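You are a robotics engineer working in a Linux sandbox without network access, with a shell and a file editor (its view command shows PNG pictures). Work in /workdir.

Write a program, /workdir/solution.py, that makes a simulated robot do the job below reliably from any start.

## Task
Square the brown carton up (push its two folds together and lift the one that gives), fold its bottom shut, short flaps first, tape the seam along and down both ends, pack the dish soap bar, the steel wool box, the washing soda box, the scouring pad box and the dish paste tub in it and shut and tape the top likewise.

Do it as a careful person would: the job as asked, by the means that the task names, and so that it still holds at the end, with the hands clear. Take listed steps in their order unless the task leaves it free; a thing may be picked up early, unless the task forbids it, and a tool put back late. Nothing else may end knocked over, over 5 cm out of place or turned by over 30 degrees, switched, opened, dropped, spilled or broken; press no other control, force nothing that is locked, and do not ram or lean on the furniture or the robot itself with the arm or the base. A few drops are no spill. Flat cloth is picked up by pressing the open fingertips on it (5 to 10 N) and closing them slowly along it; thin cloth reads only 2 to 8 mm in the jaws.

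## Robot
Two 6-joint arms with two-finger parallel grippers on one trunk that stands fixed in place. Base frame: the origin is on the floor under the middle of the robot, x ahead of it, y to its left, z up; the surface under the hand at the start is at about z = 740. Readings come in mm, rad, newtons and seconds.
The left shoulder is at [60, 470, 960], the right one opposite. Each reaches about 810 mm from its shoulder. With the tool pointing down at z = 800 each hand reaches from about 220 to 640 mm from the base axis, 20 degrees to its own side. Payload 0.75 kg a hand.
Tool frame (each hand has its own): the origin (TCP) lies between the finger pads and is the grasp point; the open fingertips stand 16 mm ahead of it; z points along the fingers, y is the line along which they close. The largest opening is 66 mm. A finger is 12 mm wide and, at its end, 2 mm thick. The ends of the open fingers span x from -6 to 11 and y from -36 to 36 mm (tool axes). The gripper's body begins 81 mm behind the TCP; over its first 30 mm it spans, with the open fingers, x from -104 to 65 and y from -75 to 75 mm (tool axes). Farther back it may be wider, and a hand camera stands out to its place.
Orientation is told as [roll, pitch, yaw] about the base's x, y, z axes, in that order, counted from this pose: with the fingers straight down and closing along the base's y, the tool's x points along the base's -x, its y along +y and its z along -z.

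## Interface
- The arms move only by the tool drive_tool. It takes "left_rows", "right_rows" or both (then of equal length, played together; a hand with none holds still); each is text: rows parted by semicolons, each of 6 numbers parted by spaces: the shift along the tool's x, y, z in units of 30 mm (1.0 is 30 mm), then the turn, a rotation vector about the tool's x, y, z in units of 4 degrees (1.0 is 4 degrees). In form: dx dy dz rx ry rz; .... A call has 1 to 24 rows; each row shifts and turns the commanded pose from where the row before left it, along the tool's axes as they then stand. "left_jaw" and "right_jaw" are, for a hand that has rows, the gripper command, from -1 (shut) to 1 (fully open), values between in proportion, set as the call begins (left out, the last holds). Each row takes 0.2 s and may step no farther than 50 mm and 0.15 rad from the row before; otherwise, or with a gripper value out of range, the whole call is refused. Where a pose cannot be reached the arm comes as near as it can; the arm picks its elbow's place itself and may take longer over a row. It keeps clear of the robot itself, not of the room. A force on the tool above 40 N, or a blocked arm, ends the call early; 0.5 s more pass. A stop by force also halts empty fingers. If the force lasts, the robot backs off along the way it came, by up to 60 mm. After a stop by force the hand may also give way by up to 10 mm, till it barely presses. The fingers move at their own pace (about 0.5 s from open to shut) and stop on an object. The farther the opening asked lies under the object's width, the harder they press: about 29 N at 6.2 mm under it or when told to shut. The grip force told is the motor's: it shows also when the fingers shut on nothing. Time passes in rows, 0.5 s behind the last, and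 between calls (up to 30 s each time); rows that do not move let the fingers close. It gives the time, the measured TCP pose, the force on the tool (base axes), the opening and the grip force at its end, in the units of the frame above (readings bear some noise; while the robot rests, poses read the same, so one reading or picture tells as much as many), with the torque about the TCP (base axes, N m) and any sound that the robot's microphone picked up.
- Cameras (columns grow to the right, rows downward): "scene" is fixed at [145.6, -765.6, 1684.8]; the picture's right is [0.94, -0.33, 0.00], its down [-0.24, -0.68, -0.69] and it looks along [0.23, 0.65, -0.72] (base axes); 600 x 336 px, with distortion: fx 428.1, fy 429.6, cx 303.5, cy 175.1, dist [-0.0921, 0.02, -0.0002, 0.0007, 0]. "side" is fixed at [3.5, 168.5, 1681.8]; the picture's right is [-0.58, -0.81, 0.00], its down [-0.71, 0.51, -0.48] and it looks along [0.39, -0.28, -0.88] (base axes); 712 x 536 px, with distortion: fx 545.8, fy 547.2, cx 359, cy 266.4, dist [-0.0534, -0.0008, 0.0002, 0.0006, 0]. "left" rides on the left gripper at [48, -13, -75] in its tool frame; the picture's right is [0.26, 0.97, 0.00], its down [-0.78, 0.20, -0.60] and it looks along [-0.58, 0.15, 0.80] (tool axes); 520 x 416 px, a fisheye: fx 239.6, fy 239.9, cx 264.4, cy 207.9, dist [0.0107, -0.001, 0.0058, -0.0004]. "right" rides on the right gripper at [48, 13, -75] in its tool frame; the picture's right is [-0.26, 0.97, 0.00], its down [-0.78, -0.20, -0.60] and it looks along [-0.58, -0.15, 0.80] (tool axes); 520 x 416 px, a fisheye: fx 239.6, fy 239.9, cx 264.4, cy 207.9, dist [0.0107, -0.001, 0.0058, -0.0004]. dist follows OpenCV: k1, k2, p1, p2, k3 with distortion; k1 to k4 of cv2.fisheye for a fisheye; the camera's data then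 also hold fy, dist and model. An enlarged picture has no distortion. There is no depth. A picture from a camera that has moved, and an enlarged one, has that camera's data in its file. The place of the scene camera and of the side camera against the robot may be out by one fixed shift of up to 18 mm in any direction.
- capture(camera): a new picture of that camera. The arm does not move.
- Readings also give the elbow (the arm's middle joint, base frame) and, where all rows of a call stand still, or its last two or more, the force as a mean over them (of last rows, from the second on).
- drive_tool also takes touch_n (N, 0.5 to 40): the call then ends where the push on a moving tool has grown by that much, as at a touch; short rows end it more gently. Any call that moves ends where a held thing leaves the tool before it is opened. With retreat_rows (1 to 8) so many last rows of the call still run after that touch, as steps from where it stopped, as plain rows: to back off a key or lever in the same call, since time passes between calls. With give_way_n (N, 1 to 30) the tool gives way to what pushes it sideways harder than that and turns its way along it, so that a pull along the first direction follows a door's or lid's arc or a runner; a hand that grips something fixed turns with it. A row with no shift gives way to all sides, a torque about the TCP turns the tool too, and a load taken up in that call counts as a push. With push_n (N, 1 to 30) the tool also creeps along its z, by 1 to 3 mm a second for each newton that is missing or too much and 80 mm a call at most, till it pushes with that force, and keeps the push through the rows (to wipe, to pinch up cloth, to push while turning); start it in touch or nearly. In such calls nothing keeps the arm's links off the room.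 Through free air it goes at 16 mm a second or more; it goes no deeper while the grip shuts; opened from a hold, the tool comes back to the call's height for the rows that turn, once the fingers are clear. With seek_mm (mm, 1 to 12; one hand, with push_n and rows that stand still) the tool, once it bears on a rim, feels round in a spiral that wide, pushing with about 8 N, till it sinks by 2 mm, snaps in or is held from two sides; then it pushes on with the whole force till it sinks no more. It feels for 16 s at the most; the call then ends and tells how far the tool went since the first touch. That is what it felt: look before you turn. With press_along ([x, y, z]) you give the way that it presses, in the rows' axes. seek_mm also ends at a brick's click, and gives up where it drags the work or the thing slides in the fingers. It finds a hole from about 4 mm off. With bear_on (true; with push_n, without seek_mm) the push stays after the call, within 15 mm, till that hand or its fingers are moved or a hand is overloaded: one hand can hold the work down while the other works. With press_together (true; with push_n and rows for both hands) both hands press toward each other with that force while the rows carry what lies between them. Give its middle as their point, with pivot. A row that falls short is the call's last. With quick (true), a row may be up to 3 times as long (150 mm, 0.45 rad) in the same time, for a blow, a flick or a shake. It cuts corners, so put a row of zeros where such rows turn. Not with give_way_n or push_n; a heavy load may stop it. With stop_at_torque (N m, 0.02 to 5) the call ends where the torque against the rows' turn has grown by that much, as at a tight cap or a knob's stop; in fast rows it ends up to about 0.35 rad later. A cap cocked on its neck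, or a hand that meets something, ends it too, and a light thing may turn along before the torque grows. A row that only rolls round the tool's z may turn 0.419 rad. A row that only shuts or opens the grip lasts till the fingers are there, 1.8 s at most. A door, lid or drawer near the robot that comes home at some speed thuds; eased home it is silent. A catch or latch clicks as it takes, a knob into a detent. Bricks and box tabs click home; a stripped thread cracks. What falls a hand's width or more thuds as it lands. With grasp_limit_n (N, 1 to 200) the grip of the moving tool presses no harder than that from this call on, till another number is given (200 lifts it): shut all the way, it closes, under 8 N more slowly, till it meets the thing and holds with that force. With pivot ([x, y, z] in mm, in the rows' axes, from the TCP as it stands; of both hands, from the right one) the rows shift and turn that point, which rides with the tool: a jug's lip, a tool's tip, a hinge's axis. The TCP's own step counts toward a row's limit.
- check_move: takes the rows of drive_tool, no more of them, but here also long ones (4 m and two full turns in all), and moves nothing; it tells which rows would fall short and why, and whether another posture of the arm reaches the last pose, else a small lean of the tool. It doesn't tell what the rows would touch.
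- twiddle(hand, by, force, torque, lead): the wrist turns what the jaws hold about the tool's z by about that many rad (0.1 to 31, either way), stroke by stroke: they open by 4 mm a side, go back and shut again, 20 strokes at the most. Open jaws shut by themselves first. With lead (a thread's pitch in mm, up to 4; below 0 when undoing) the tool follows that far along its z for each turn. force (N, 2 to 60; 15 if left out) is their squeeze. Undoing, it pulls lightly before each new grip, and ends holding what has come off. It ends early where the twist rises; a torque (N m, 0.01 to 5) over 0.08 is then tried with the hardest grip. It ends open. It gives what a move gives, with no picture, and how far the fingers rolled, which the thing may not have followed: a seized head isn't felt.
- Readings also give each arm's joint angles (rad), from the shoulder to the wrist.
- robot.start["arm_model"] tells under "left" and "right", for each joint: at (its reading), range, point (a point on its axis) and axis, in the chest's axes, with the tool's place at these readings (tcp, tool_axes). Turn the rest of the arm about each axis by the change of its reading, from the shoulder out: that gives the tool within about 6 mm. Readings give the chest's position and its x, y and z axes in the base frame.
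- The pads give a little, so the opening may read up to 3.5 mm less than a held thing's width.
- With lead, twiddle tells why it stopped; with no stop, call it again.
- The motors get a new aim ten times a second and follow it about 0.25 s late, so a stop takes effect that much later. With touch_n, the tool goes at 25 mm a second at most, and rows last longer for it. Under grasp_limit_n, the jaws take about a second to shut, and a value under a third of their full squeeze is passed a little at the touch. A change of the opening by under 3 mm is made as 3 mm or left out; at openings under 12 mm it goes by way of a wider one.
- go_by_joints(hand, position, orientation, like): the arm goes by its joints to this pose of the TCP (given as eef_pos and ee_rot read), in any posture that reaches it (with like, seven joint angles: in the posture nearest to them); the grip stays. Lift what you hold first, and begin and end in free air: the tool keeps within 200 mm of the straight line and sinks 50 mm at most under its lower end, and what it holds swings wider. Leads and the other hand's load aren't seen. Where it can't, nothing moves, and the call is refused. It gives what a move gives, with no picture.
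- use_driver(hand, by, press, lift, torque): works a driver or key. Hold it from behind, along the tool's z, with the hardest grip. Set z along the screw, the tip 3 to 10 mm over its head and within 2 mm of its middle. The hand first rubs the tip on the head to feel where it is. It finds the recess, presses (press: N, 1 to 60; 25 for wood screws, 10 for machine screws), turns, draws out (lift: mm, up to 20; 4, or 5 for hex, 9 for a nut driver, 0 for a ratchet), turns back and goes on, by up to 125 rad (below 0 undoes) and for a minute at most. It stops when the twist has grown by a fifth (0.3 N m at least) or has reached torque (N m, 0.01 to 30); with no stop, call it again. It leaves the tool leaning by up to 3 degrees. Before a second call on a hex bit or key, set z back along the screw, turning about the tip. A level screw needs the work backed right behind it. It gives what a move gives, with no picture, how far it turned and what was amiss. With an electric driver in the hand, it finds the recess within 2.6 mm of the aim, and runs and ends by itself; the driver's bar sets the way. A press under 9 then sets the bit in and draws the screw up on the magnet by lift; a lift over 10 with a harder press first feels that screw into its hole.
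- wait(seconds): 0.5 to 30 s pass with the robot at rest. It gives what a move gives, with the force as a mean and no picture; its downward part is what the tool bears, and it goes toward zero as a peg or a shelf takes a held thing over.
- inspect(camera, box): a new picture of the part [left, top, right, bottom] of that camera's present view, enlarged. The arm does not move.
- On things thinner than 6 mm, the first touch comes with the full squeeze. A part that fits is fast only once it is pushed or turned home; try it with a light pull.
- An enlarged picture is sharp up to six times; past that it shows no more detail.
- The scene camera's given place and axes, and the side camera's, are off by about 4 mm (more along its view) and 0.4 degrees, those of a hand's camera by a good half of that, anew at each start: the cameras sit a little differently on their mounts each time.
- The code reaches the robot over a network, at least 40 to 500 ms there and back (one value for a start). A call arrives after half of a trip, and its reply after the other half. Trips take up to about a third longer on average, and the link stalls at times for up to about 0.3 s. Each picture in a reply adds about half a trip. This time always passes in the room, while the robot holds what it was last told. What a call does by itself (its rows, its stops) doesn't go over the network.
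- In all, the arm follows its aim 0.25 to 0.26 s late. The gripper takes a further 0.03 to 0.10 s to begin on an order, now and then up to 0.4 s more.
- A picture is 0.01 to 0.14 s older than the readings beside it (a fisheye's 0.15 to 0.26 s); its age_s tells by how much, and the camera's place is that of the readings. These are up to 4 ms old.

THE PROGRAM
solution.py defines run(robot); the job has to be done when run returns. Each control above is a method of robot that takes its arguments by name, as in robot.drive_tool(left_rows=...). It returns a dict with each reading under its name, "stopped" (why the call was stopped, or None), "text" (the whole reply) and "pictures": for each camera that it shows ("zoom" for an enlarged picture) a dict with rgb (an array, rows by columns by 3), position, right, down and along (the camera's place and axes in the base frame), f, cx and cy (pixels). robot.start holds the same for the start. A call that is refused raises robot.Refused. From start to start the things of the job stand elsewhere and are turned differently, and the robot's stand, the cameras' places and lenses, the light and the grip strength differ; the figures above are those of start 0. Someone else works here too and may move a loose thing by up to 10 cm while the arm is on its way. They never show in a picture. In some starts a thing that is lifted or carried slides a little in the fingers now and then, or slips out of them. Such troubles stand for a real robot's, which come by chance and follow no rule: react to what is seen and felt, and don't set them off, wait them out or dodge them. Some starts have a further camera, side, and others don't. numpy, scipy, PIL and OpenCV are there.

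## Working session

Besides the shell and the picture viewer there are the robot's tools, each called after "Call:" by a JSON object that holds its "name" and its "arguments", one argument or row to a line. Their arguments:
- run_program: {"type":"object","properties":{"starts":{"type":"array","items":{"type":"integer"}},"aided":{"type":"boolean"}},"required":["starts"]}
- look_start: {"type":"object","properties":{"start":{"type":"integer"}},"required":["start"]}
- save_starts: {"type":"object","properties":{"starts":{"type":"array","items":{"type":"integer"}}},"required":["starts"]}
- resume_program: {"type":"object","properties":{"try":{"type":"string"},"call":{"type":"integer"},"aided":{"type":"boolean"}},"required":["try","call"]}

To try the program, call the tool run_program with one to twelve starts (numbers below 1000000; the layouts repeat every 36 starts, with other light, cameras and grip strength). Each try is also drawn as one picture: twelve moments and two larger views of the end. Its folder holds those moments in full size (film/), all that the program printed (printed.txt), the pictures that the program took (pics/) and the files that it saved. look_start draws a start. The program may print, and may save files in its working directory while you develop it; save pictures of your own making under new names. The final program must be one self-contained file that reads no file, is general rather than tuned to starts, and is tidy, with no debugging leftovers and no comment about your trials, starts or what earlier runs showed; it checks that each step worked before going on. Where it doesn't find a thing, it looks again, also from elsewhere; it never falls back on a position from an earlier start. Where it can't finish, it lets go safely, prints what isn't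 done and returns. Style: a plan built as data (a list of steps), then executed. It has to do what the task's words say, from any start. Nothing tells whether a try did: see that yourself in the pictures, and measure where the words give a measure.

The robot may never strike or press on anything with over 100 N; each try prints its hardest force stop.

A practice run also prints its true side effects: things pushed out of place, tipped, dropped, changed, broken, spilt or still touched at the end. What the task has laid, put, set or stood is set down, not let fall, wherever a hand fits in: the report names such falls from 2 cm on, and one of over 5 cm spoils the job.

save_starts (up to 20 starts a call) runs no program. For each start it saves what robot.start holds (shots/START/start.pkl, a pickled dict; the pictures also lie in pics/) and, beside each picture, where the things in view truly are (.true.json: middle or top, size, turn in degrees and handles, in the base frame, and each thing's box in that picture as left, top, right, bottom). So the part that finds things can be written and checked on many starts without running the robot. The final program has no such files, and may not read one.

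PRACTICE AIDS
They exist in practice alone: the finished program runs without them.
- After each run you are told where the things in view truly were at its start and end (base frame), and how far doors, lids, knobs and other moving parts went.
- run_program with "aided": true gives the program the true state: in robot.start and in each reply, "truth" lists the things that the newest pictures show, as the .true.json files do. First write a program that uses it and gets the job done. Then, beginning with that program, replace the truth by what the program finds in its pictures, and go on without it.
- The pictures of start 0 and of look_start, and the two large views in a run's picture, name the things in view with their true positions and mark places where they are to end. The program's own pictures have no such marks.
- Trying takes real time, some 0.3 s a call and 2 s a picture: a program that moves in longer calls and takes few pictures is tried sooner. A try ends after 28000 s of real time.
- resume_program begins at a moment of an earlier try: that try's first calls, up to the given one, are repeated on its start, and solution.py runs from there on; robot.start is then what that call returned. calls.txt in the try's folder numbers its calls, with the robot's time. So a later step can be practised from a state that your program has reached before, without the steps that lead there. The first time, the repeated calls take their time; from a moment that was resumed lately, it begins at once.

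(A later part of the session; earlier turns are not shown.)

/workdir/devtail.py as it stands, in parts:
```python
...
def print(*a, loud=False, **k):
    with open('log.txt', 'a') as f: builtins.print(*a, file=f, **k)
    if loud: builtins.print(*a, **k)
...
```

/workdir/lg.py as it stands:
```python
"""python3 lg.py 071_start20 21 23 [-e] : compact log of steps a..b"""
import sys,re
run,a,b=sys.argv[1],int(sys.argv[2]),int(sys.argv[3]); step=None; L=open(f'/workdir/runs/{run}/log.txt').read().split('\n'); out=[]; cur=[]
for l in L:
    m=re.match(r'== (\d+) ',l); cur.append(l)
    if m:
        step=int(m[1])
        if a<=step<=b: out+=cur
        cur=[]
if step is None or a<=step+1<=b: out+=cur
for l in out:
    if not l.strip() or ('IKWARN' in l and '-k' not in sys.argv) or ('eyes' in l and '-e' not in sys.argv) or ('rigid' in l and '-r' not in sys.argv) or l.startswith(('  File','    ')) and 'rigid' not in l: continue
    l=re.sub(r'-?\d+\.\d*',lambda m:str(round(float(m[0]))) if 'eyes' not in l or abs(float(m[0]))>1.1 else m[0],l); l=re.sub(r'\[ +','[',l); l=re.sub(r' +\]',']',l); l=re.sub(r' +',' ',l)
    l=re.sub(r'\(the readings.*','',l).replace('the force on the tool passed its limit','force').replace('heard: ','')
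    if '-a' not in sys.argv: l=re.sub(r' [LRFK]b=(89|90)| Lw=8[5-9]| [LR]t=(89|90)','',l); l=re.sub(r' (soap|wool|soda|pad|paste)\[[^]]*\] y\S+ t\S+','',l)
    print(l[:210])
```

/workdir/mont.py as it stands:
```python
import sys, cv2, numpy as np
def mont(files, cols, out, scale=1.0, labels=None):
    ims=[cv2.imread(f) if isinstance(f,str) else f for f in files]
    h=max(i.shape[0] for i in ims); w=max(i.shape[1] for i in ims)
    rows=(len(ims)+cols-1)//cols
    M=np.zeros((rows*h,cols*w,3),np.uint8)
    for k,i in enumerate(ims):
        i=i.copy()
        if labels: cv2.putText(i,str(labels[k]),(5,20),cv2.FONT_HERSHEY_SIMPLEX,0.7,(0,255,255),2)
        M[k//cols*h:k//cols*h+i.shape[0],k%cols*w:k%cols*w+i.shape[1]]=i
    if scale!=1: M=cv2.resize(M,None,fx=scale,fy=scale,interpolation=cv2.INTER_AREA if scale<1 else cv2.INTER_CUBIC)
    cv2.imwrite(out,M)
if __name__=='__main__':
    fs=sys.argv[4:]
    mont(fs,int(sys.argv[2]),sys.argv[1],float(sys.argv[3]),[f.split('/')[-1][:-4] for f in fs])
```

```bash
cd /workdir && for s in 545 598 657 749 769; do echo == $s; python3 lg.py 072_start$s 2 2 -a | cut -c1-200 | head -24; done; python3 lg.py 072_start749 14 18 | head -40
```

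```text
== 545
#57 taken: l[332 266 1088] d[-4 4 3] F[0 0 0] w66 r[630 -226 769] d[0 -1 0] F[-11 -2 2] w47 box[444 -12 746] 88 tilt0
#62 set down: l[332 266 1088] d[-4 4 3] F[0 0 0] w66 r[706 -373 768] d[1 0 1] F[2 1 2] w47 box[444 -12 746] 88 tilt0
#72 taken: l[332 266 1088] d[-5 4 3] F[1 -1 0] w66 r[541 -230 765] d[0 1 -1] F[-8 -3 5] w44 box[444 -12 746] 88 tilt0
#79 set down: l[332 266 1089] d[-5 4 4] F[1 0 0] w66 r[706 -443 770] d[-1 2 5] F[-4 0 3] w44 box[444 -12 746] 88 tilt0
== 2 clear the work area done at call 82 t=177
== 598
#56 taken: l[338 269 1090] d[-3 4 3] F[0 0 0] w66 r[593 -227 768] d[-1 1 -1] F[-12 -2 2] w47 box[458 24 746] 80 tilt0
#63 set down: l[338 269 1090] d[-3 4 3] F[1 0 0] w66 r[659 -325 771] d[1 1 4] F[2 1 3] w47 box[458 24 746] 80 tilt0
#76 taken: l[338 269 1090] d[-3 5 3] F[0 -1 -1] w66 r[517 -189 766] d[1 -1 -1] F[2 1 0] w44 box[458 24 746] 80 tilt0
#82 set down: l[338 269 1090] d[-3 5 3] F[0 0 0] w66 r[444 -289 766] d[1 0 1] F[1 1 6] w44 box[458 24 746] 80 tilt0
#95 taken: l[338 269 1090] d[-3 5 3] F[-1 0 0] w66 r[439 -178 769] d[0 0 0] F[6 3 1] w49 box[458 24 746] 80 tilt0
#102 set down: l[338 269 1090] d[-4 5 3] F[1 0 0] w66 r[676 -401 773] d[2 1 6] F[1 0 6] w49 
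== 2 clear the work area done at call 105 t=196
== 657
#61 taken: l[333 271 1087] d[-5 7 2] F[0 0 0] w66 r[616 -274 768] d[0 -1 1] F[1 0 0] w44 box[382 -44 746] 83 tilt0
#69 set down: l[333 272 1088] d[-5 8 3] F[0 -1 0] w66 r[587 -371 768] d[2 1 2] F[-2 0 4] w44 box[382 -44 746] 83 tilt0
#84 taken: l[333 272 1088] d[-5 8 3] F[0 0 0] w66 r[546 -223 768] d[0 0 -1] F[10 3 0] w48 box[382 -44 746] 83 tilt0
#89 set down: l[333 272 1088] d[-5 8 3] F[0 -1 0] w66 r[681 -385 768] d[-1 3 2] F[0 0 5] w48 box[382 -44 746] 83 tilt0
#102 taken: l[333 272 1088] d[-5 8 3] F[-1 -1 0] w66 r[388 -248 766] d[0 1 -1] F[-4 -1 2] w49 box[382 -44 746] 83 tilt0
#110 set down: l[333 272 1088] d[-5 8 3] F[-1 0 0] w66 r[612 -477 768] d[-2 2 2] F[-2 0 3] w49 box[382 -44 746] 83 tilt0
== 2 clear the work area done at call 113 t=214
== 749
#57 taken: l[334 266 1085] d[-4 3 3] F[1 -1 0] w66 r[590 -234 768] d[0 -1 -1] F[11 3 0] w47 box[449 -4 746] 116 tilt0
#62 set down: l[334 266 1085] d[-4 3 3] F[0 0 0] w66 r[659 -324 769] d[2 2 2] F[1 0 4] w47 box[449 -4 746] 116 tilt0
#75 taken: l[334 266 1085] d[-5 3 3] F[0 0 1] w66 r[513 -205 765] d[0 0 -1] F[0 1 4] w44 box[449 -4 746] 116 tilt0
#82 set down: l[334 266 1085] d[-5 3 4] F[-1 0 0] w66 r[659 -403 765] d[0 -1 1] F[-3 -2 3] w44 box[449 -4 746] 116 tilt0
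== 2 clear the work area done at call 85 t=163
== 769
#83 taken: r[620 -205 756] d[-3 0 -9] F[2 2 2] w0 box[434 76 746] 92 tilt0
#97 taken: r[626 -284 764] d[4 1 2] F[-4 -2 0] w56 box[434 76 746] 92 tilt0
#104 set down: r[610 -211 763] d[2 1 4] F[-1 0 4] w56 box[434 76 746] 92 tilt0
#119 taken: r[582 -100 769] d[0 1 0] F[12 5 0] w46 box[434 78 746] 92 tilt0
#124 set down: r[684 -249 768] d[2 0 2] F[-2 -1 4] w46 box[434 78 746] 92 tilt0
#139 taken: r[503 -130 766] d[-1 1 0] F[1 1 1] w44 box[434 78 746] 92 tilt0
#145 set down: r[332 -224 767] d[2 -3 2] F[-2 -1 6] w44 box[434 78 746] 92 tilt0
#158 taken: r[433 -119 772] d[1 2 2] F[5 3 0] w49 box[434 78 746] 92 tilt0
#165 set down: r[667 -357 770] d[0 2 2] F[0 0 4] w49 
#178 taken: r[307 -114 758] d[0 1 0] F[-2 0 0] w49 box[434 78 746] 92 tilt0
#184 set down: r[399 -488 758] d[-1 -1 2] F[-6 0 9] w49 
== 2 clear the work area done at call 187 t=379
#315 taken: r[351 -224 756] d[1 0 -1] F[-2 -2 1] w52 box[348 4 792] 180
#324 down: r[297 39 788] d[2 -1 5] F[0 -1 1] w51 box[348 4 792] 180
#326 let go: r[298 39 786] d[3 -1 3] F[2 2 1] w64 box[348 4 792] 180
== 14 pack the dish soap bar at the left end done at call 328 t=628
#337 taken: r[661 -327 769] d[1 -1 0] F[-6 -1 3] w47 
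#347 down: r[397 43 792] d[2 -1 6] F[0 0 3] w47 box[348 4 792] 180
#349 let go: r[397 43 791] d[3 -2 5] F[1 1 2] w64 box[348 4 792] 180
== 15 pack the scouring pad box at the right end done at call 351 t=666
#362 taken: r[659 -403 767] d[0 0 0] F[3 0 1] w44 
#372 down: r[356 49 799] d[11 0 19] F[4 2 9] w44 box[348 4 792] 180
#374 let go: r[356 49 798] d[11 0 18] F[-2 -3 1] w59 box[348 4 792] 180
== 16 pack the washing soda box between them done at call 376 t=706
#388 taken: r[425 -232 768] d[0 1 0] F[1 0 -5] w0 box[348 4 792] 180
#398 taken: r[361 -165 763] d[2 0 -1] F[-2 -1 4] w49 box[348 4 792] 180
#407 down: r[399 46 831] d[1 0 6] F[0 2 2] w49 box[348 4 792] 180
#409 let go: r[399 46 830] d[1 -1 5] F[0 -1 3] w64 box[348 4 792] 180
== 17 pack the steel wool box on the scouring pads done at call 411 t=756
#430 taken: r[656 -288 766] d[0 0 1] F[4 1 1] w55 box[348 4 792] 180
#439 down: r[346 31 813] d[-1 2 6] F[-1 2 7] w55 box[348 4 792] 180
#441 let go: r[345 31 811] d[-1 2 4] F[2 6 6] w66 box[348 4 792] 180
== 18 pack the dish paste tub on the washing soda done at call 443 t=811
```

```bash
cd /workdir && cat src/g_eyes.py src/d_shapes.py
```

```text
# ---------------------------------------------------------------- eyes
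# A stance is where a camera looks from: azimuth off the arm's own line, dip, distance and roll.

ALL_ROUND = ((-38, 58, 360), (-10, 62, 340, 75), (0, 68, 380), (38, 58, 360), (0, 62, 340, -75), (0, 55, 240))
WORK_AREA, GUN_AREA, GOODS_AREA = vec(420, 40, 745), vec(660, 40, 770), vec(500, -200, 760)


class Eyes:
    """Finds things with the cameras on the hands."""

    def __init__(self, rig):
        self.rig = rig
        self.tints = {hand: [] for hand in HANDS}
        self.table_near = self.table_left = self.bare = None

    def picture(self, hand):
        view = View(self.rig.arms[hand], self.rig.angles(hand), self.rig.call("capture", camera=hand)["pictures"][hand])
        tint, brightness = view.table_colour() or (None, 180)
        if tint is not None:
            self.tints[hand].append(tint)
        view.balance(np.median(self.tints[hand] or [TABLE_TINT], axis=0), brightness)
        return view

    def look(self, hand, target, stances, above=860):
        """Pictures of the target from as near the stances as the arm allows, the fingers above that height."""
        arm, views = self.rig.arms[hand], []
        for azimuth, dip, distance, *roll in stances:
            for dipped in sorted(range(30, 80, 3), key=lambda other: abs(other - dip)):
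                waypoint = looking(hand, target, bearing(target - arm.shoulder) + SIDES[hand] * azimuth, dipped,
                                   max(distance, (above + 100 - target[2]) / sin(dipped)), *roll)
                if arm.reaches(waypoint, 560):
                    self.rig.go(hand, waypoint, jaw=66, step=40, spin=8, hold=2)
                    views.append(self.picture(hand))
                    break
        return views

    def from_aside(self, hands):
        self.rig.park(*hands)
        return [self.picture(hand) for hand in hands]

    def survey(self):
        """Look at the flat carton and the gun from many sides, to learn how the arms truly stand. Gives both."""
        arms = self.rig.arms
        for target in (WORK_AREA, WORK_AREA + 40 * X, WORK_AREA + 50 * Y):
            views = self.from_aside(HANDS)
            for hand in HANDS:
                views += self.look(hand, target, ALL_ROUND) + self.look(hand, GUN_AREA, ((25, 45, 250), (0, 50, 330)))
                self.rig.park(hand)
            flat = search(views[2:6:2], lying_carton(2), "card", vec(*target[:2], 90), 180, range(-45, 46, 9), 20)[0]
            (flat,), _ = calibrate(views, arms, [(lying_carton(2), "card", flat)], rough=True)
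            gun = search(views, lying_gun(), "red", vec(*GUN_AREA[:2], 90), 220, (-20, -10, 0, 10, 20), 10)[0]
            poses, agreeing = calibrate(views, arms, [(lying_carton(2), "card", flat), (lying_gun(), "red", gun)], rough=False)
            if agreeing > 0.65:
                bare = bare_table(views)
                self.table_near, self.table_left = MAP[bare.sum(1) > 25, 0, 0].min(), MAP[0, bare.sum(0) > 50, 1].max()
                self.note("survey", views, flat, gun, poses, agreeing, self.table_near, self.table_left)
                return [Spot(pose[:2], pose[2]) for pose in poses]
        raise Trouble("the flat carton and the tape gun were not found")

    def fit(self, name, views, model, colours, guess, spreads, span, turns):
        """Fit a model, whose first three values are its pose, to the views. Gives how well it fits (0 to 1), and the values."""
        pose, step = guess[:3], max(7, span / 7)
        for reach, angles in ((span, turns), (1.5 * step, turns / 3)):
            pose = search(views, model(*guess[3:]), colours, pose, reach, np.linspace(-angles, angles, 7), step)[0]
            step = 5
        values, share, count = refine(views, lambda values: placed(model(*values[3:]), values[:3]), colours,
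                                      np.r_[pose, guess[3:]], np.r_[20, 20, 10, spreads])
        self.note(name, views, values, share, count)
        return share * (count > 40), values

    def find(self, name, views, hands, above, model, colours, guess, variants=((),), spreads=()):
        """Find a thing near the guess in the views; failing that farther off, and then from elsewhere."""
        for stances in ((), ((20, 55, 330), (-25, 62, 340))):
            for hand in hands if stances else ():
                views = views[:len(views) * (hand != hands[0])] + self.look(hand, guess.at(0, 0, 790), stances, above)
                self.rig.park(hand)
            for span, turns in ((35, 9), (130, 30)):
                best = 0, None
                for variant in variants:
                    if best[0] < 0.85:
                        fit = self.fit(name, views, model, colours, vec(*guess.centre[:2], guess.yaw, *variant), spreads, span, turns)
                        best = max(best, fit, key=lambda pair: pair[0])
                if best[0] > 0.65:
                    return Spot(best[1][:2], best[1][2]), best[1][3:]
        raise Trouble(f"the {name} was not found")

    def flat_carton(self, guess):
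        return self.find("flat carton", self.from_aside(HANDS), HANDS, 860, lambda: lying_carton(2), "card", guess)[0]

    def tube(self, guess, folds):
        """The lying carton, and the angle between its walls, which is expected near one of the folds."""
        spot, (fold,) = self.find("lying carton", self.from_aside(HANDS), HANDS, 950, lying_carton, "card", guess,
                                  [[fold] for fold in folds], [15])
        return spot, fold

    def standing(self, guess, hinge, variants, hands):
        """The standing carton, and the angles of its upper flaps, which are expected near one of the variants."""
        return self.find("standing carton", self.from_aside(hands), hands, hinge + 115,
                         lambda *angles: standing_carton(hinge, angles), "card", guess, variants, [10] * 4)

    def tape_on(self, views, box, hinge):
        """The shares of the left end, the seam and the right end that show tape, which is more orange than the card beside it."""
        faces = [(side * box.along, [box.at(side * HALF_LENGTH, 0, hinge - down) for down in (10, 29, 48)]) for side in (1, -1)]
        faces.insert(1, (Z, [box.at(s, 0, hinge + BOARD) for s in range(-90, 91, 20)]))
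        shares = []
        for normal, points in faces:
            rows = np.array(points)[:, None] + np.outer([0, -45, 45], box.across)
            tints = [view.shades_at(rows) @ vec(1, -1, 0) for view in views if unit(view.eye - points[1]) @ normal > 0.3]
            contrast = np.ma.masked_invalid([tint[:, 0] - np.fmin(tint[:, 1], tint[:, 2]) for tint in tints] + [np.nan * rows[:, 0, 0]])
            shares.append(np.mean(contrast.max(0).filled(0) > 0.12))
            self.note("tape", views, contrast.filled(-9))
        return shares

    def gun(self, guess, hand, above):
        views = self.look(hand, guess.at(-50, 0, 775), ((-10, 55, 300),), above)
        return self.find("tape gun", views, [hand], above, lying_gun, "red", guess)[0]

    def held_gun(self, origin, axes):
        """How the gun sits in the right hand, from a guess: a point of the gun is at origin + axes @ point."""
        views = [self.picture(hand) for hand in HANDS]
        p, R = self.rig.pose("right")

        def seated(values):
            spin = rot_exp(values[:3])
            return TIP + spin @ (origin - TIP) + values[3:], spin @ axes

        def model(values):
            at, turned = seated(values)
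            return [p + (at + prism @ turned.T) @ R.T for prism in lying_gun()]

        fits = [refine(views, model, "red", vec(0, swing, 0, 0, 0, 0), vec(0.03, 0.15, 0.03, 8, 2, 8))
                for swing in (0, -0.08, 0.08, -0.2, 0.2)]
        values, share, count = max(fits, key=lambda fit: fit[2])
        self.note("held gun", views, values, share, count, p + R @ (seated(values)[0] + seated(values)[1] @ ROLLER))
        require(share > 0.3 and count > 30, "the tape gun is not seen hanging in the hand")
        return seated(values)

    def goods(self, wanted, others, above=860):
        """Where the wanted goods lie, among the other solids."""
        found = {}
        for stances in (((0, 70, 300), (-40, 55, 280)), ((30, 60, 280), (-15, 50, 250))):
            views = sum((self.look("right", GOODS_AREA + x * X, stances, above) for x in (-130, 120)), [])
            self.bare = bare_table(views)
            for good in wanted:
                if good not in found:
                    known = [solid for other, pose in found.items() for solid in placed(other.shape(), pose)]
                    pose, score = spot_good(views, good, GOODS_AREA, 280, others + known)
                    self.note(good.name, views, pose, score)
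                    if score > 0.58:
                        found[good] = pose
            if len(found) == len(wanted):
                break
        return {good: Spot(pose[:2], pose[2]) for good, pose in found.items()}

    def good(self, good, guess, others):
        """Look closely at one of the goods; gives nothing if it is not near the guess."""
        views = []
        for stance in ((-25, 58, 220), (-50, 50, 260), (10, 60, 260)):
            views += self.look("right", guess.at(0, 0, 770), [stance], 880)
            for span in (30, 120) if views else ():
                pose, score = spot_good(views, good, guess.centre, span, others)
                self.note(good.name, views, pose, score)
                if score > 0.58:
                    return Spot(pose[:2], pose[2])

    def note(self, tag, views, *facts):
        pass


# ---------------------------------------------------------------- shapes
# A shape is a list of convex prisms; a prism is an array of its two end rings of corners.

BOARD, FLAP = 3.5, 70
HINGE_HEIGHTS = (50.75, 47.25)                         # long and short flaps, from the carton's middle
UPRIGHT, SHUT = (0, 0, 0, 0), (90, 90, 90, 90)         # flap angles: far, left, near, right
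ON_FLAPS, ON_BOTTOM = TABLE + 172, TABLE + 102.75      # height of the upper long hinges of the standing carton
HALF_LENGTH, HALF_WIDTH, HALF_HEIGHT = 103.5, 73.5, 120.5   # outside, with the flaps out


def slab(corner, a, b, c):
    ring = corner + np.array([0 * a, a, a + b, b])
    return np.array([ring, ring + c])


def block(middle, size):
    return slab(middle - size / 2, *np.diag(size))


def drum(foot, radius, height):
    ring = foot + 1.006 * radius * np.array([heading(angle) for angle in range(0, 360, 15)])
    return np.array([ring, ring + height * Z])


def carton(fold, upper, lower):
    """Walls and flaps about the carton's middle, its axis along z; fold is the angle between the walls."""
    slant = 70 * heading(180 - fold)
    corners = [-100 * X - slant, 100 * X - slant, 100 * X + slant, -100 * X + slant]
    panels = []
    for k, (a, b) in enumerate(zip(corners, corners[1:] + corners[:1])):
        run, half = unit(b - a), HINGE_HEIGHTS[k % 2]
        out = vec(run[1], -run[0], 0)
        panels.append(slab(a - half * Z, b - a, 2 * half * Z, BOARD * out))
        for up, angle in ((Z, upper[k]), (-Z, lower[k])):
            face = out * cos(angle) + up * sin(angle)
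            panels.append(slab(a + 3 * run + half * up + BOARD / 2 * (out - face), b - a - 6 * run,
                               FLAP * (up * cos(angle) - out * sin(angle)), BOARD * face))
    return panels


def lying_carton(fold):
    return [panel[..., [0, 2, 1]] + (TABLE + BOARD + 70 * sin(fold)) * Z for panel in carton(fold, UPRIGHT, UPRIGHT)]


def standing_carton(hinge, upper):
    """The carton with its upper long hinges at that height: on its open flaps, or on a closed end."""
    lower = UPRIGHT if hinge == ON_FLAPS else SHUT
    return [panel + (hinge - HINGE_HEIGHTS[0]) * Z for panel in carton(90, upper, lower)]


# The gun's own axes are those of a Spot at the middle of its roll, headed toward its roller, as it lies on its side.
ROLLER, GUN_WEIGHT_AT = vec(107.6, -61, 769), vec(-17, -11, 769)
HANDLE_END, HANDLE_SIDE = -189, -25.5


def lying_gun():
    """The red parts of the tape gun."""
    return [drum(793.5 * Z, 37.3, 1), block(vec(-125, -26, 769), vec(127, 18.5, 35))]


def gun_bulk():
    """Roughly the room that the whole lying gun takes."""
    return [drum(TABLE * Z, 58, 58), block(vec(75, -30, 768), vec(100, 95, 56)), block(vec(-120, -26, 768), vec(146, 28, 48))]


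class Good:
    """One of the things to pack: its size, and the colours of its label's ground and ink."""

    def __init__(self, name, size, ground, ink, is_round=False):
        self.name, self.size, self.is_round = name, vec(*size), is_round
        self.ground, self.ink = vec(*ground), vec(*ink)

    def shape(self, foot=TABLE):
        if self.is_round:
            return [drum(foot * Z, self.size[0] / 2, self.size[2])]
        return [block((foot + self.size[2] / 2) * Z, self.size)]

    def label(self, s, t):
        """How far these points of its top lie outside the rim, and their colour: a line of text and a band."""
        half = self.size / 2
        outside = np.hypot(s, t) - half[0] if self.is_round else np.maximum(abs(s) - half[0], abs(t) - half[1])
        inked = np.where(t < -0.6 * half[1], 1, 0.65 * (abs(t / half[1] - 0.42) < 0.24) * (abs(s) < 0.86 * half[0]))
        return outside, self.ground + inked[..., None] * (self.ink - self.ground)


WHITE, GREEN, ORANGE = (220, 228, 226), (88, 155, 102), (228, 145, 60)
SOAP = Good("dish soap bar", (80, 50, 30), (225, 228, 105), GREEN)
WOOL = Good("steel wool box", (75, 50, 40), (90, 140, 215), WHITE)
SODA = Good("washing soda box", (70, 45, 36), (205, 85, 75), WHITE)
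PADS = Good("scouring pad box", (80, 50, 38), WHITE, GREEN)
TUB = Good("dish paste tub", (57, 57, 38), ORANGE, ORANGE, is_round=True)
GOODS = (SODA, TUB, PADS, WOOL, SOAP)                  # the easiest to tell first


def solids(shape, spot):
    return [spot.place(prism) for prism in shape]


def placed(shape, pose):
    return solids(shape, Spot(pose[:2], pose[2]))


def edge_points(shape, spacing):
    """Points along all edges of a shape, as pairs of corner numbers and the share of the way between them."""
    pairs, first = [], 0
    for prism in shape:
        count = prism.shape[1]
        ring, following = first + np.arange(count), first + (np.arange(count) + 1) % count
        pairs += [np.c_[ring, following], np.c_[ring, following] + count, np.c_[ring, ring + count]]
        first += 2 * count
    pairs, corners = np.concatenate(pairs), corners_of(shape)
    counts = np.round(np.linalg.norm(corners[pairs[:, 0]] - corners[pairs[:, 1]], axis=1) / spacing + 0.1).astype(int)
    return np.repeat(pairs, counts, axis=0), np.concatenate([(np.arange(n) + 0.5) / max(n, 1) for n in counts])[:, None]


def corners_of(shape):
    return np.concatenate([prism.reshape(-1, 3) for prism in shape])


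def between(corners, pairs, shares):
    return corners[pairs[:, 0]] * (1 - shares) + corners[pairs[:, 1]] * shares


def struck(shape, eye, points, depth=np.inf):
    """Which of the rays from the eye through the points meet the shape, before that multiple of their length."""
    hit = np.zeros(len(points), bool)
    for ring, other in shape:
        cap = np.cross(ring[1] - ring[0], ring[2] - ring[1])
        normals = np.vstack([np.cross(np.roll(ring, -1, axis=0) - ring, other - ring), cap, cap])
        anchors = np.vstack([ring, ring[0], other[0]])
        normals *= np.sign(((anchors - (ring + other).mean(0) / 2) * normals).sum(1))[:, None]
        slopes = (points - eye) @ normals.T + 1e-9
        reach = ((anchors - eye) * normals).sum(1) / slopes
        enter = np.where(slopes < 0, reach, 0).max(1)
        hit |= enter < np.minimum(np.where(slopes > 0, reach, np.inf).min(1), depth)
    return hit


def covered(shape, points):
    """Which of the points lie over or under the shape."""
    return struck(shape, 1e6 * Z, points.reshape(-1, 3)).reshape(points.shape[:-1])


def outline(shape, eye, spacing, hidden_by=()):
    """The edge points of a shape that stand against the background, and the way out from each."""
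    pairs, shares = edge_points(shape, spacing)
    corners = corners_of(shape)
    out = np.cross(corners[pairs[:, 1]] - corners[pairs[:, 0]], between(corners, pairs, shares) - eye)
    out /= np.linalg.norm(out, axis=1)[:, None]
    pairs, shares, out = np.r_[pairs, pairs], np.r_[shares, shares], np.r_[out, -out]
    for margin in (0.3, 3.5):
        free = ~struck(shape, eye, between(corners, pairs, shares) + margin * out)
        pairs, shares, out = pairs[free], shares[free], out[free]
    free = ~struck(hidden_by, eye, between(corners, pairs, shares), 1)
    return pairs[free], shares[free], out[free]
```

```bash
cd /workdir && python3 lg.py 072_start514 2 2 -a -k | cut -c1-220 | head -30; sed -n 55,90p runs/072_start514/calls.txt | tr '\n' ';'; ls runs/072_start514/*.png | head -20
```

```text
#74 taken: r[534 -146 769] d[1 0 0] F[13 5 0] w50 box[384 124 746] 99 tilt0
#80 set down: r[659 -287 769] d[3 1 2] F[-5 -2 6] w50 
#94 taken: r[478 -90 764] d[-1 -1 -3] F[6 3 0] w44 box[384 124 746] 99 tilt0
#101 set down: r[352 -203 765] d[4 -4 0] F[1 -1 4] w44 box[384 124 746] 99 tilt0
#114 taken: r[412 -89 770] d[1 -2 0] F[4 4 0] w49 box[384 124 746] 99 tilt0
#121 set down: r[673 -365 770] d[0 1 3] F[2 1 2] w49 
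 [135] stopped in row 1 (right hand): force at 45 N 
TROUBLE in 2 clear the work area : a move was stopped: stopped in row 1 (right hand): force at 45 N 
#136 trouble: l[333 269 1087] d[0 0 0] F[1 0 0] w66 r[326 -86 756] d[0 0 0] F[0 -1 -2] w51 box[384 124 746] 99 tilt0
Could not clear the work area: a move was stopped: stopped in row 1 (right hand): force at 45 N 
TROUBLE in 2 clear the work area : the dish soap bar was not found or does not stay in the fingers call 290 t=692
#291 trouble: r[546 -272 918] d[-5 3 -6] F[10 4 0] w66 
Could not clear the work area: the dish soap bar was not found or does not stay in the fingers
TROUBLE in 2 clear the work area : the dish soap bar was not found or does not stay in the fingers call 442 t=1109
#443 trouble: r[547 -271 922] d[-5 4 -2] F[9 3 0] w66 
Could not clear the work area: the dish soap bar was not found or does not stay in the fingers
undone: ['clear the work area', 'square the carton up', 'stand it bottom up']
55 131.8 s drive_tool;56 132.1 s capture;57 135.6 s drive_tool;58 135.9 s capture;59 141.6 s drive_tool;60 142.8 s drive_tool;61 144.1 s drive_tool;62 146.1 s drive_tool;63 150.3 s drive_tool;64 152.7 s drive_tool;65 156.5 s drive_tool;66 156.9 s capture;67 160.1 s drive_tool;68 162.3 s drive_tool;69 163.5 s drive_tool;70 165.1 s drive_tool;71 166.3 s drive_tool;72 167.7 s drive_tool;73 169.3 s drive_tool;74 169.6 s inspect;75 172.4 s drive_tool;76 176.5 s drive_tool;77 180.3 s drive_tool;78 181.5 s drive_tool;79 183.7 s drive_tool;80 184.0 s inspect;81 186.7 s drive_tool;82 188.9 s drive_tool;83 192.8 s drive_tool;84 193.1 s capture;85 195.3 s drive_tool;86 197.5 s drive_tool;87 198.7 s drive_tool;88 199.9 s drive_tool;89 201.5 s drive_tool;90 202.7 s drive_tool;runs/072_start514/043_n_dragged.png
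runs/072_start514/074_n_taken.png
runs/072_start514/080_n_set_down.png
runs/072_start514/094_n_taken.png
runs/072_start514/101_n_set_down.png
runs/072_start514/114_n_taken.png
runs/072_start514/121_n_set_down.png
runs/072_start514/136_n_trouble.png
runs/072_start514/291_n_trouble.png
runs/072_start514/443_n_trouble.png
runs/072_start514/film.png
```

```bash
cd /workdir && for s in 361 430 447 492 598 620 657 704 749 769; do echo "== $s"; grep "eyes.* tape:" runs/072_start$s/log.txt | python3 -c "
import sys,ast,numpy as np
for l in sys.stdin:
    a=np.array(ast.literal_eval(l.split('tape:')[1].strip())); print('  ',l.split()[1],np.round(a.max(0),2).tolist())
"; done
```

```text
== 361
   #337 [0.92, 0.86, 0.82]
   #337 [0.9, 0.71, 0.7, 0.74, 0.74, 0.81, 0.74, 0.74, 0.73, 0.68]
   #337 [0.24, 0.17, 0.17]
   #661 [0.81, 0.73, 0.71]
   #661 [0.9, 0.74, 0.76, 0.77, 0.77, 0.73, 0.74, 0.7, 0.67, 0.65]
   #661 [0.21, 0.17, 0.22]
== 430
   #343 [0.9, 0.87, 0.83]
   #343 [0.93, 0.65, 0.67, 0.71, 0.72, 0.71, 0.75, 0.75, 0.74, 0.7]
   #343 [0.31, 0.28, 0.28]
   #664 [0.85, 0.77, 0.76]
   #664 [0.88, 0.71, 0.73, 0.75, 0.76, 0.75, 0.75, 0.76, 0.74, 0.73]
   #664 [0.31, 0.23, 0.34]
== 447
   #317 [0.87, 0.83, 0.89]
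   #317 [0.88, 0.7, 0.69, 0.7, 0.77, 0.72, 0.77, 0.71, 0.71, 0.7]
   #317 [0.34, 0.31, 0.29]
   #637 [0.9, 0.77, 0.78]
   #637 [0.85, 0.72, 0.76, 0.77, 0.73, 0.75, 0.75, 0.72, 0.68, 0.66]
   #637 [0.31, 0.24, 0.35]
== 492
   #330 [0.88, 0.84, 0.84]
   #330 [0.91, 0.68, 0.71, 0.75, 0.76, 0.75, 0.77, 0.81, 0.77, 0.77]
   #330 [0.32, 0.27, 0.23]
   #640 [0.84, 0.6, 0.64]
   #640 [0.94, 0.74, 0.77, 0.78, 0.79, 0.79, 0.77, 0.78, 0.75, 0.74]
   #640 [0.27, 0.22, 0.3]
== 598
   #291 [0.95, 0.91, 0.85]
   #291 [1.02, 0.69, 0.71, 0.79, 0.75, 0.76, 0.78, 0.76, 0.77, 0.75]
   #291 [0.3, 0.28, 0.27]
   #608 [0.83, 0.78, 0.77]
   #608 [0.95, 0.74, 0.75, 0.77, 0.78, 0.78, 0.79, 0.77, 0.75, 0.76]
   #608 [0.31, 0.22, 0.3]
== 620
   #355 [0.9, 0.9, 0.87]
   #355 [0.94, 0.66, 0.68, 0.7, 0.72, 0.71, 0.72, 0.72, 0.69, 0.62]
   #355 [0.3, 0.31, 0.26]
   #674 [0.82, 0.77, 0.76]
   #674 [0.86, 0.71, 0.72, 0.73, 0.75, 0.74, 0.75, 0.74, 0.72, 0.68]
   #674 [0.34, 0.25, 0.31]
== 657
   #315 [0.92, 0.85, 0.79]
   #315 [0.6, 0.7, 0.74, 0.76, 0.77, 0.73, 0.78, 0.79, 0.77, 0.74]
   #315 [0.27, 0.26, 0.26]
   #637 [0.75, 0.63, 0.54]
   #637 [0.92, 0.76, 0.79, 0.77, 0.79, 0.8, 0.79, 0.78, 0.78, 0.78]
   #637 [0.3, 0.23, 0.35]
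== 704
   #250 [0.91, 0.82, 0.85]
   #250 [0.97, 0.66, 0.68, 0.69, 0.76, 0.78, 0.71, 0.77, 0.75, 0.75]
   #250 [0.29, 0.25, 0.24]
   #560 [0.83, 0.75, 0.77]
   #560 [0.92, 0.71, 0.74, 0.77, 0.75, 0.77, 0.75, 0.75, 0.79, 0.77]
   #560 [0.35, 0.22, 0.3]
== 749
   #265 [0.86, 0.87, 0.83]
   #265 [1.03, 0.73, 0.74, 0.8, 0.76, 0.76, 0.78, 0.8, 0.81, 0.78]
   #265 [0.2, 0.19, 0.18]
   #586 [0.86, 0.69, 0.72]
   #586 [0.9, 0.76, 0.76, 0.78, 0.79, 0.79, 0.77, 0.76, 0.78, 0.79]
   #586 [0.23, 0.17, 0.23]
== 769
   #365 [0.9, 0.89, 0.86]
   #365 [0.93, 0.66, 0.72, 0.71, 0.71, 0.76, 0.75, 0.77, 0.76, 0.71]
   #365 [0.3, 0.27, 0.27]
```

```bash
cd /workdir && ls runs/072_start361/film runs/072_start514/pics | head -40; python3 mont.py v/a.png 3 0.7 runs/072_start514/121_n_set_down.png runs/072_start514/136_n_trouble.png runs/072_start514/291_n_trouble.png runs/072_start514/pics/12[5-9]*.png runs/072_start514/pics/13[0-4]*.png; python3 lg.py 072_start514 2 2 -a -e -k | cut -c1-200 | sed -n 1,30p
```

```text
runs/072_start361/film:
00_0s.png
01_38s.png
02_87s.png
03_145s.png
04_203s.png
05_285s.png
06_364s.png
07_516s.png
08_710s.png
09_878s.png
10_1026s.png
11_1195s.png

runs/072_start514/pics:
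000_left.json
000_left.png
000_right.json
000_right.png
000_scene.json
000_scene.png
000_side.json
000_side.png
002_left.json
002_left.png
003_right.json
003_right.png
006_left.json
006_left.png
008_left.json
008_left.png
011_left.json
011_left.png
013_left.json
013_left.png
016_left.json
016_left.png
018_left.json
018_left.png
021_left.json
 eyes #54 washing soda box: [479, -110, 271] 0.87
 eyes #54 dish paste tub: [682, -215, -0.11] 0.77
 eyes #54 scouring pad box: [623, -119, 305] 0.66
 eyes #54 steel wool box: [411, -111, 85] 0.68
 eyes #54 dish soap bar: [324, -112, 86] 0.67
 eyes #56 scouring pad box: [623, -119, 307] 0.57
 eyes #56 scouring pad box: [623, -119, 307] 0.57
 eyes #58 scouring pad box: [623, -120, 307] 0.62
 eyes #66 scouring pad box: [543, -170, 305] 0.67
#74 taken: r[534 -146 769] d[1 0 0] F[13 5 0] w50 box[384 124 746] 99 tilt0
#80 set down: r[659 -287 769] d[3 1 2] F[-5 -2 6] w50 
 eyes #84 washing soda box: [479, -110, 269] 0.82
#94 taken: r[478 -90 764] d[-1 -1 -3] F[6 3 0] w44 box[384 124 746] 99 tilt0
#101 set down: r[352 -203 765] d[4 -4 0] F[1 -1 4] w44 box[384 124 746] 99 tilt0
 eyes #105 steel wool box: [409, -110, 84] 0.78
#114 taken: r[412 -89 770] d[1 -2 0] F[4 4 0] w49 box[384 124 746] 99 tilt0
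#121 set down: r[673 -365 770] d[0 1 3] F[2 1 2] w49 
 eyes #125 dish soap bar: [324, -112, 86] 0.6
 [135] stopped in row 1 (right hand): force at 45 N 
TROUBLE in 2 clear the work area : a move was stopped: stopped in row 1 (right hand): force at 45 N 
#136 trouble: l[333 269 1087] d[0 0 0] F[1 0 0] w66 r[326 -86 756] d[0 0 0] F[0 -1 -2] w51 box[384 124 746] 99 tilt0
Could not clear the work area: a move was stopped: stopped in row 1 (right hand): force at 45 N 
 eyes #142 lying carton: [386, 128, 99, 2] 0.98 349
 eyes #150 washing soda box: [344, -221, 243] 0.83
 eyes #150 dish paste tub: [679, -217, 0.94] 0.75
 eyes #150 scouring pad box: [634, -281, 166] 0.74
 eyes #150 steel wool box: [651, -362, 351] 0.84
 eyes #150 dish soap bar: [393, -93, 108] 0.45
 eyes #158 dish soap bar: [385, -112, 289] 0.4
 eyes #160 dish soap bar: [355, -94, 189] 0.15[ WARN:0@0.084] global loadsave.cpp:275 findDecoder imread_('runs/072_start514/pics/13[0-4]*.png'): can't open/read file: check file path/integrity
Traceback (most recent call last):
  File "/workdir/mont.py", line 15, in <module>
    mont(fs,int(sys.argv[2]),sys.argv[1],float(sys.argv[3]),[f.split('/')[-1][:-4] for f in fs])
    ~~~~^^^^^^^^^^^^^^^^^^^^^^^^^^^^^^^^^^^^^^^^^^^^^^^^^^^^^^^^^^^^^^^^^^^^^^^^^^^^^^^^^^^^^^^^
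  File "/workdir/mont.py", line 4, in mont
    h=max(i.shape[0] for i in ims); w=max(i.shape[1] for i in ims)
  File "/workdir/mont.py", line 4, in <genexpr>
    h=max(i.shape[0] for i in ims); w=max(i.shape[1] for i in ims)
          ^^^^^^^
AttributeError: 'NoneType' object has no attribute 'shape'
```

```bash
cd /workdir && sed -n 120,140p runs/072_start514/calls.txt | tr '\n' ';'; ls runs/072_start514/pics | grep "^1[1-5].*png" | tr '\n' ' '; python3 mont.py v/a.png 3 0.75 runs/072_start514/121_n_set_down.png runs/072_start514/136_n_trouble.png runs/072_start514/291_n_trouble.png $(ls runs/072_start514/pics/12[4-9]*.png | head -3)
```

```text
120 251.9 s drive_tool;121 252.2 s inspect;122 254.1 s drive_tool;123 256.3 s drive_tool;124 260.4 s drive_tool;125 260.6 s capture;126 262.7 s drive_tool;127 264.7 s drive_tool;128 265.9 s drive_tool;129 267.2 s drive_tool;130 268.4 s drive_tool;131 270.0 s drive_tool;132 271.3 s drive_tool;133 272.5 s drive_tool;134 273.7 s drive_tool;135 274.8 s drive_tool;136 275.1 s inspect;137 276.8 s drive_tool;138 278.2 s drive_tool;139 281.2 s drive_tool;140 283.6 s drive_tool;117_zoom.png 125_zoom.png 129_right.png 139_zoom.png 147_zoom.png 152_right.png 
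```

View /workdir/v/a.png

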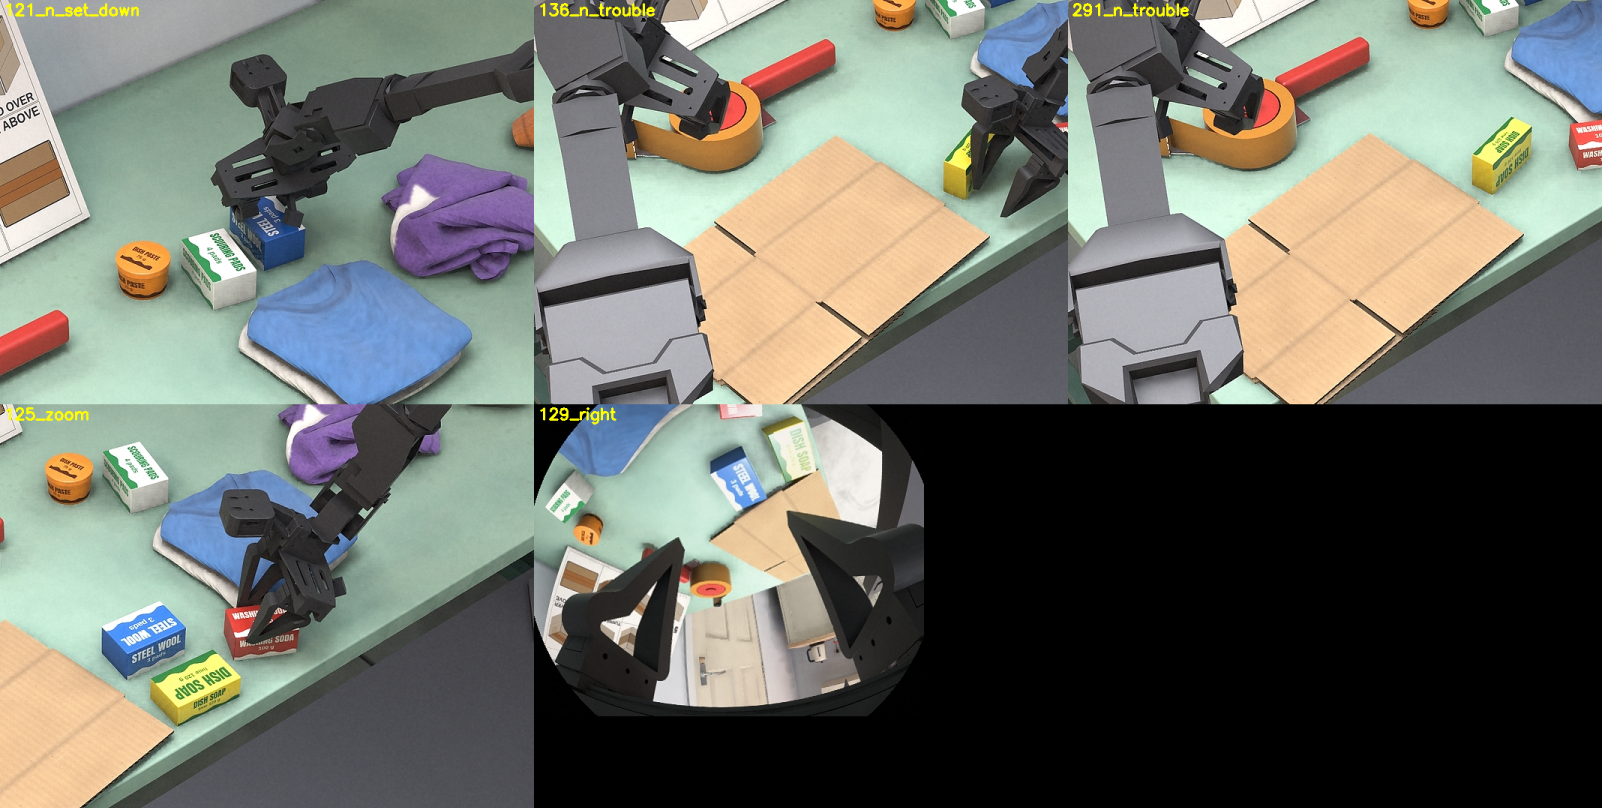

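```bash
cd /workdir && python3 lg.py 072_start545 6 9 -k -r | cut -c1-230 | head -60; ls runs/072_start545/*.png | tail -14 | tr '\n' ' '
```

```text
 IKWARN #176 right near 467 far 590 room 0 q4 0 dq 0 [0, 1, 1, 1, 0, -1]
 IKWARN #177 right near 589 far 590 room 0 q4 0 dq 0 [0, 1, 1, 1, 0, -1]
 IKWARN #178 right near 589 far 593 room 0 q4 0 dq 0 [0, 1, 1, 1, 0, -1]
 [178] right hand out of reach, approached as far as the arm can: row 3 (row 3: joint 2 at its end (1 is at the shoulder); short by 10 mm and 0 rad)
 IKWARN #180 right near 546 far 590 room 0 q4 0 dq 0 [0, 1, 1, 1, 0, -1]
 [180] right hand out of reach, approached as far as the arm can: row 2 (row 2: joint 2 at its end (1 is at the shoulder); short by 7 mm and 0 rad)
#182 swung: r[756 -158 796] d[0 0 -1] F[-2 -1 4] w66 box[396 -1 861] 92
 IKWARN #188 right near 582 far 587 room 0 q4 0 dq 0 [0, 1, 1, 1, 0, -1]
 [188] right hand out of reach, approached as far as the arm can: row 4 (row 4: joint 2 at its end (1 is at the shoulder); short by 6 mm and 0 rad)
 IKWARN #190 right near 545 far 585 room 0 q4 0 dq 0 [0, 1, 1, 1, 0, -1]
#191 swung: r[639 -154 765] d[3 -2 -7] F[14 4 -5] w66 box[396 -1 861] 92
#204 gripped: r[668 -144 770] d[3 0 2] F[13 5 0] w22 box[396 -1 861] 92
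== 6 lay the tape gun ready for the bottom done at call 210 t=467
 IKWARN #211 left near 284 far 590 room 0 q4 1 dq 0 [-1, 1, 1, 0, 1, 1]
 IKWARN #212 left near 536 far 590 room 0 q4 1 dq 0 [-1, 1, 1, 0, 1, 1]
#219 turned: l[414 70 954] d[0 0 1] F[-6 8 0] w2 box[390 3 862] 138 tilt89
#226 right folded: l[421 74 951] d[7 4 1] F[1 4 17] w2 r[352 5 916] d[0 0 0] F[-4 -5 18] w0 Ft=7 box[398 7 861] 138
#236 left folded: l[397 21 910] d[-2 -2 -4] F[4 -2 17] w0 r[353 6 915] d[0 1 0] F[-2 -2 15] w0 Kt=6 Ft=8 box[396 6 861] 138
#240 held: l[425 -38 911] d[0 0 -3] F[10 -8 8] w0 r[320 -27 1018] d[0 0 -1] F[4 8 0] w0 Kb=88 Lb=92 Kt=4 box[396 8 861] 138
== 7 fold the long bottom flaps done at call 242 t=527
#254 gripped: l[424 -37 911] d[-2 1 -3] F[2 -1 5] w0 r[627 -184 765] d[-1 -1 -3] F[8 4 0] w22 Kb=87 box[396 9 861] 138
#263 plumb: l[423 -39 911] d[-2 -1 -3] F[-12 9 11] w0 r[481 -208 1076] d[-2 0 1] F[7 2 -3] w22 Kb=87 box[396 8 862] 138
== 8 take the tape gun for the bottom done at call 263 t=564
#267 roll -133 -66: l[424 -39 911] d[-1 -1 -3] F[-6 4 12] w0 r[297 114 1072] d[0 1 -4] F[1 2 0] w22 Kb=87 box[396 8 862] 138
 rigid[-132 0 -70] lean 5 F[-1 2 0] M[-18 -21 -7] w218
 [271] rip
#272 roll -88 -45: l[425 -40 911] d[0 -1 -3] F[0 -2 12] w0 r[325 80 1097] d[1 0 1] F[-5 6 -9] w24 Kb=87 box[398 7 862] 138
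 rigid[-85 -2 -44] lean 4 F[-7 1 -9] M[8 123 11] w235
 [273] rip, rip, rip
#274 roll -88 -10: l[425 -40 911] d[0 -1 -3] F[-1 0 13] w0 r[366 41 1143] d[7 -6 14] F[3 14 4] w23 Kb=87 box[398 8 861] 138
 rigid[-73 6 3] lean 16 F[-8 12 4] M[-6 56 -5] w231
#276 roll -95 26: l[425 -40 911] d[0 -1 -3] F[-1 0 14] w0 r[366 42 1164] d[0 0 1] F[7 11 0] w22 Kb=87 box[398 7 861] 138
 rigid[-96 -2 28] lean 21 F[-3 12 0] M[1 -31 0] w218
 [277] rip
#278 roll -45 12: l[425 -40 911] d[0 -1 -3] F[-1 0 13] w0 r[377 34 1152] d[3 -3 -2] F[-6 -8 -2] w22 box[398 8 861] 138
 rigid[-37 0 10] lean 10 F[1 -10 -2] M[24 25 4] w218
 IKWARN #279 left near 572 far 588 room 0 q4 1 dq 0 [-1, 1, 1, -1, 1, 0]
 [280] rip, rip
 [281] rip
#282 roll 35 12: l[460 10 911] d[0 0 -3] F[-8 7 8] w0 r[475 -66 1141] d[2 -6 -2] F[-5 -2 4] w22 box[398 7 861] 138
 rigid[44 -3 9] lean 25 F[-2 -5 4] M[1 50 -1] w218
 [283] rip, rip
 [284] rip
#285 roll 100 12: l[460 10 911] d[0 -1 -3] F[5 -2 12] w0 r[571 -158 1099] d[4 -7 -11] F[-12 -3 -8] w22 box[398 7 861] 138
 rigid[120 -3 -7] lean 40 F[-6 -11 -8] M[14 -34 -14] w218
#288 roll 136 -12: l[460 10 911] d[0 -1 -3] F[2 -1 11] w0 r[654 -235 972] d[-1 0 7] F[-17 -1 -3] w22 box[398 7 861] 138
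 rigid[135 6 -6] lean 82 F[-11 -12 -3] M[-12 -66 -12] w218
 [291] rip | stopped in row 5 (right hand): force at 40 N 
TROUBLE in 9 tape the bottom : a move was stopped: stopped in row 5 (right hand): force at 40 N 
#293 trouble: l[460 10 911] d[0 -1 -2] F[14 -11 4] w0 r[640 -227 912] d[0 0 0] F[-12 -1 -2] w22 box[398 7 861] 138
Could not tape the bottom: a move was stopped: stopped in row 5 (right hand): force at 40 N 
 IKWARN #295 left near 568 far 607 room 0 q4 1 dq 0 [-1, 1, 0, -1, 2, 0]
 IKWARN #296 left near 259 far 602 room 0 q4 1 dq 0 [-1, 1, 0, -1, 2, 0]
 [297] stopped in row 5 (right hand): force at 40 N 
 [298] stopped in row 5 (right hand): force at 40 N 
 [299] snap
TROUBLE in 6 lay the tape gun ready for the bottom : the tape gun was not found call 311 t=664
#312 trouble: box[394 18 861] 137
Could not lay the tape gun ready for the bottom: the tape gun was not found
TROUBLE in 6 lay the tape gun ready for the bottom : the tape gun was not found call 321 t=679
runs/072_start545/263_n_plumb.png runs/072_start545/267_n_roll_-133_-66.png runs/072_start545/272_n_roll_-88_-45.png runs/072_start545/274_n_roll_-88_-10.png runs/072_start545/276_n_roll_-95_26.png runs/072_start545/278_n_roll_-45_12.png runs/072_start545/282_n_roll_35_12.png runs/072_start545/285_n_roll_100_12.png runs/072_start545/288_n_roll_136_-12.png runs/072_start545/293_n_trouble.png runs/072_start545/312_n_trouble.png runs/072_start545/322_n_trouble.png runs/072_start545/332_n_trouble.png runs/072_start545/film.png 
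```

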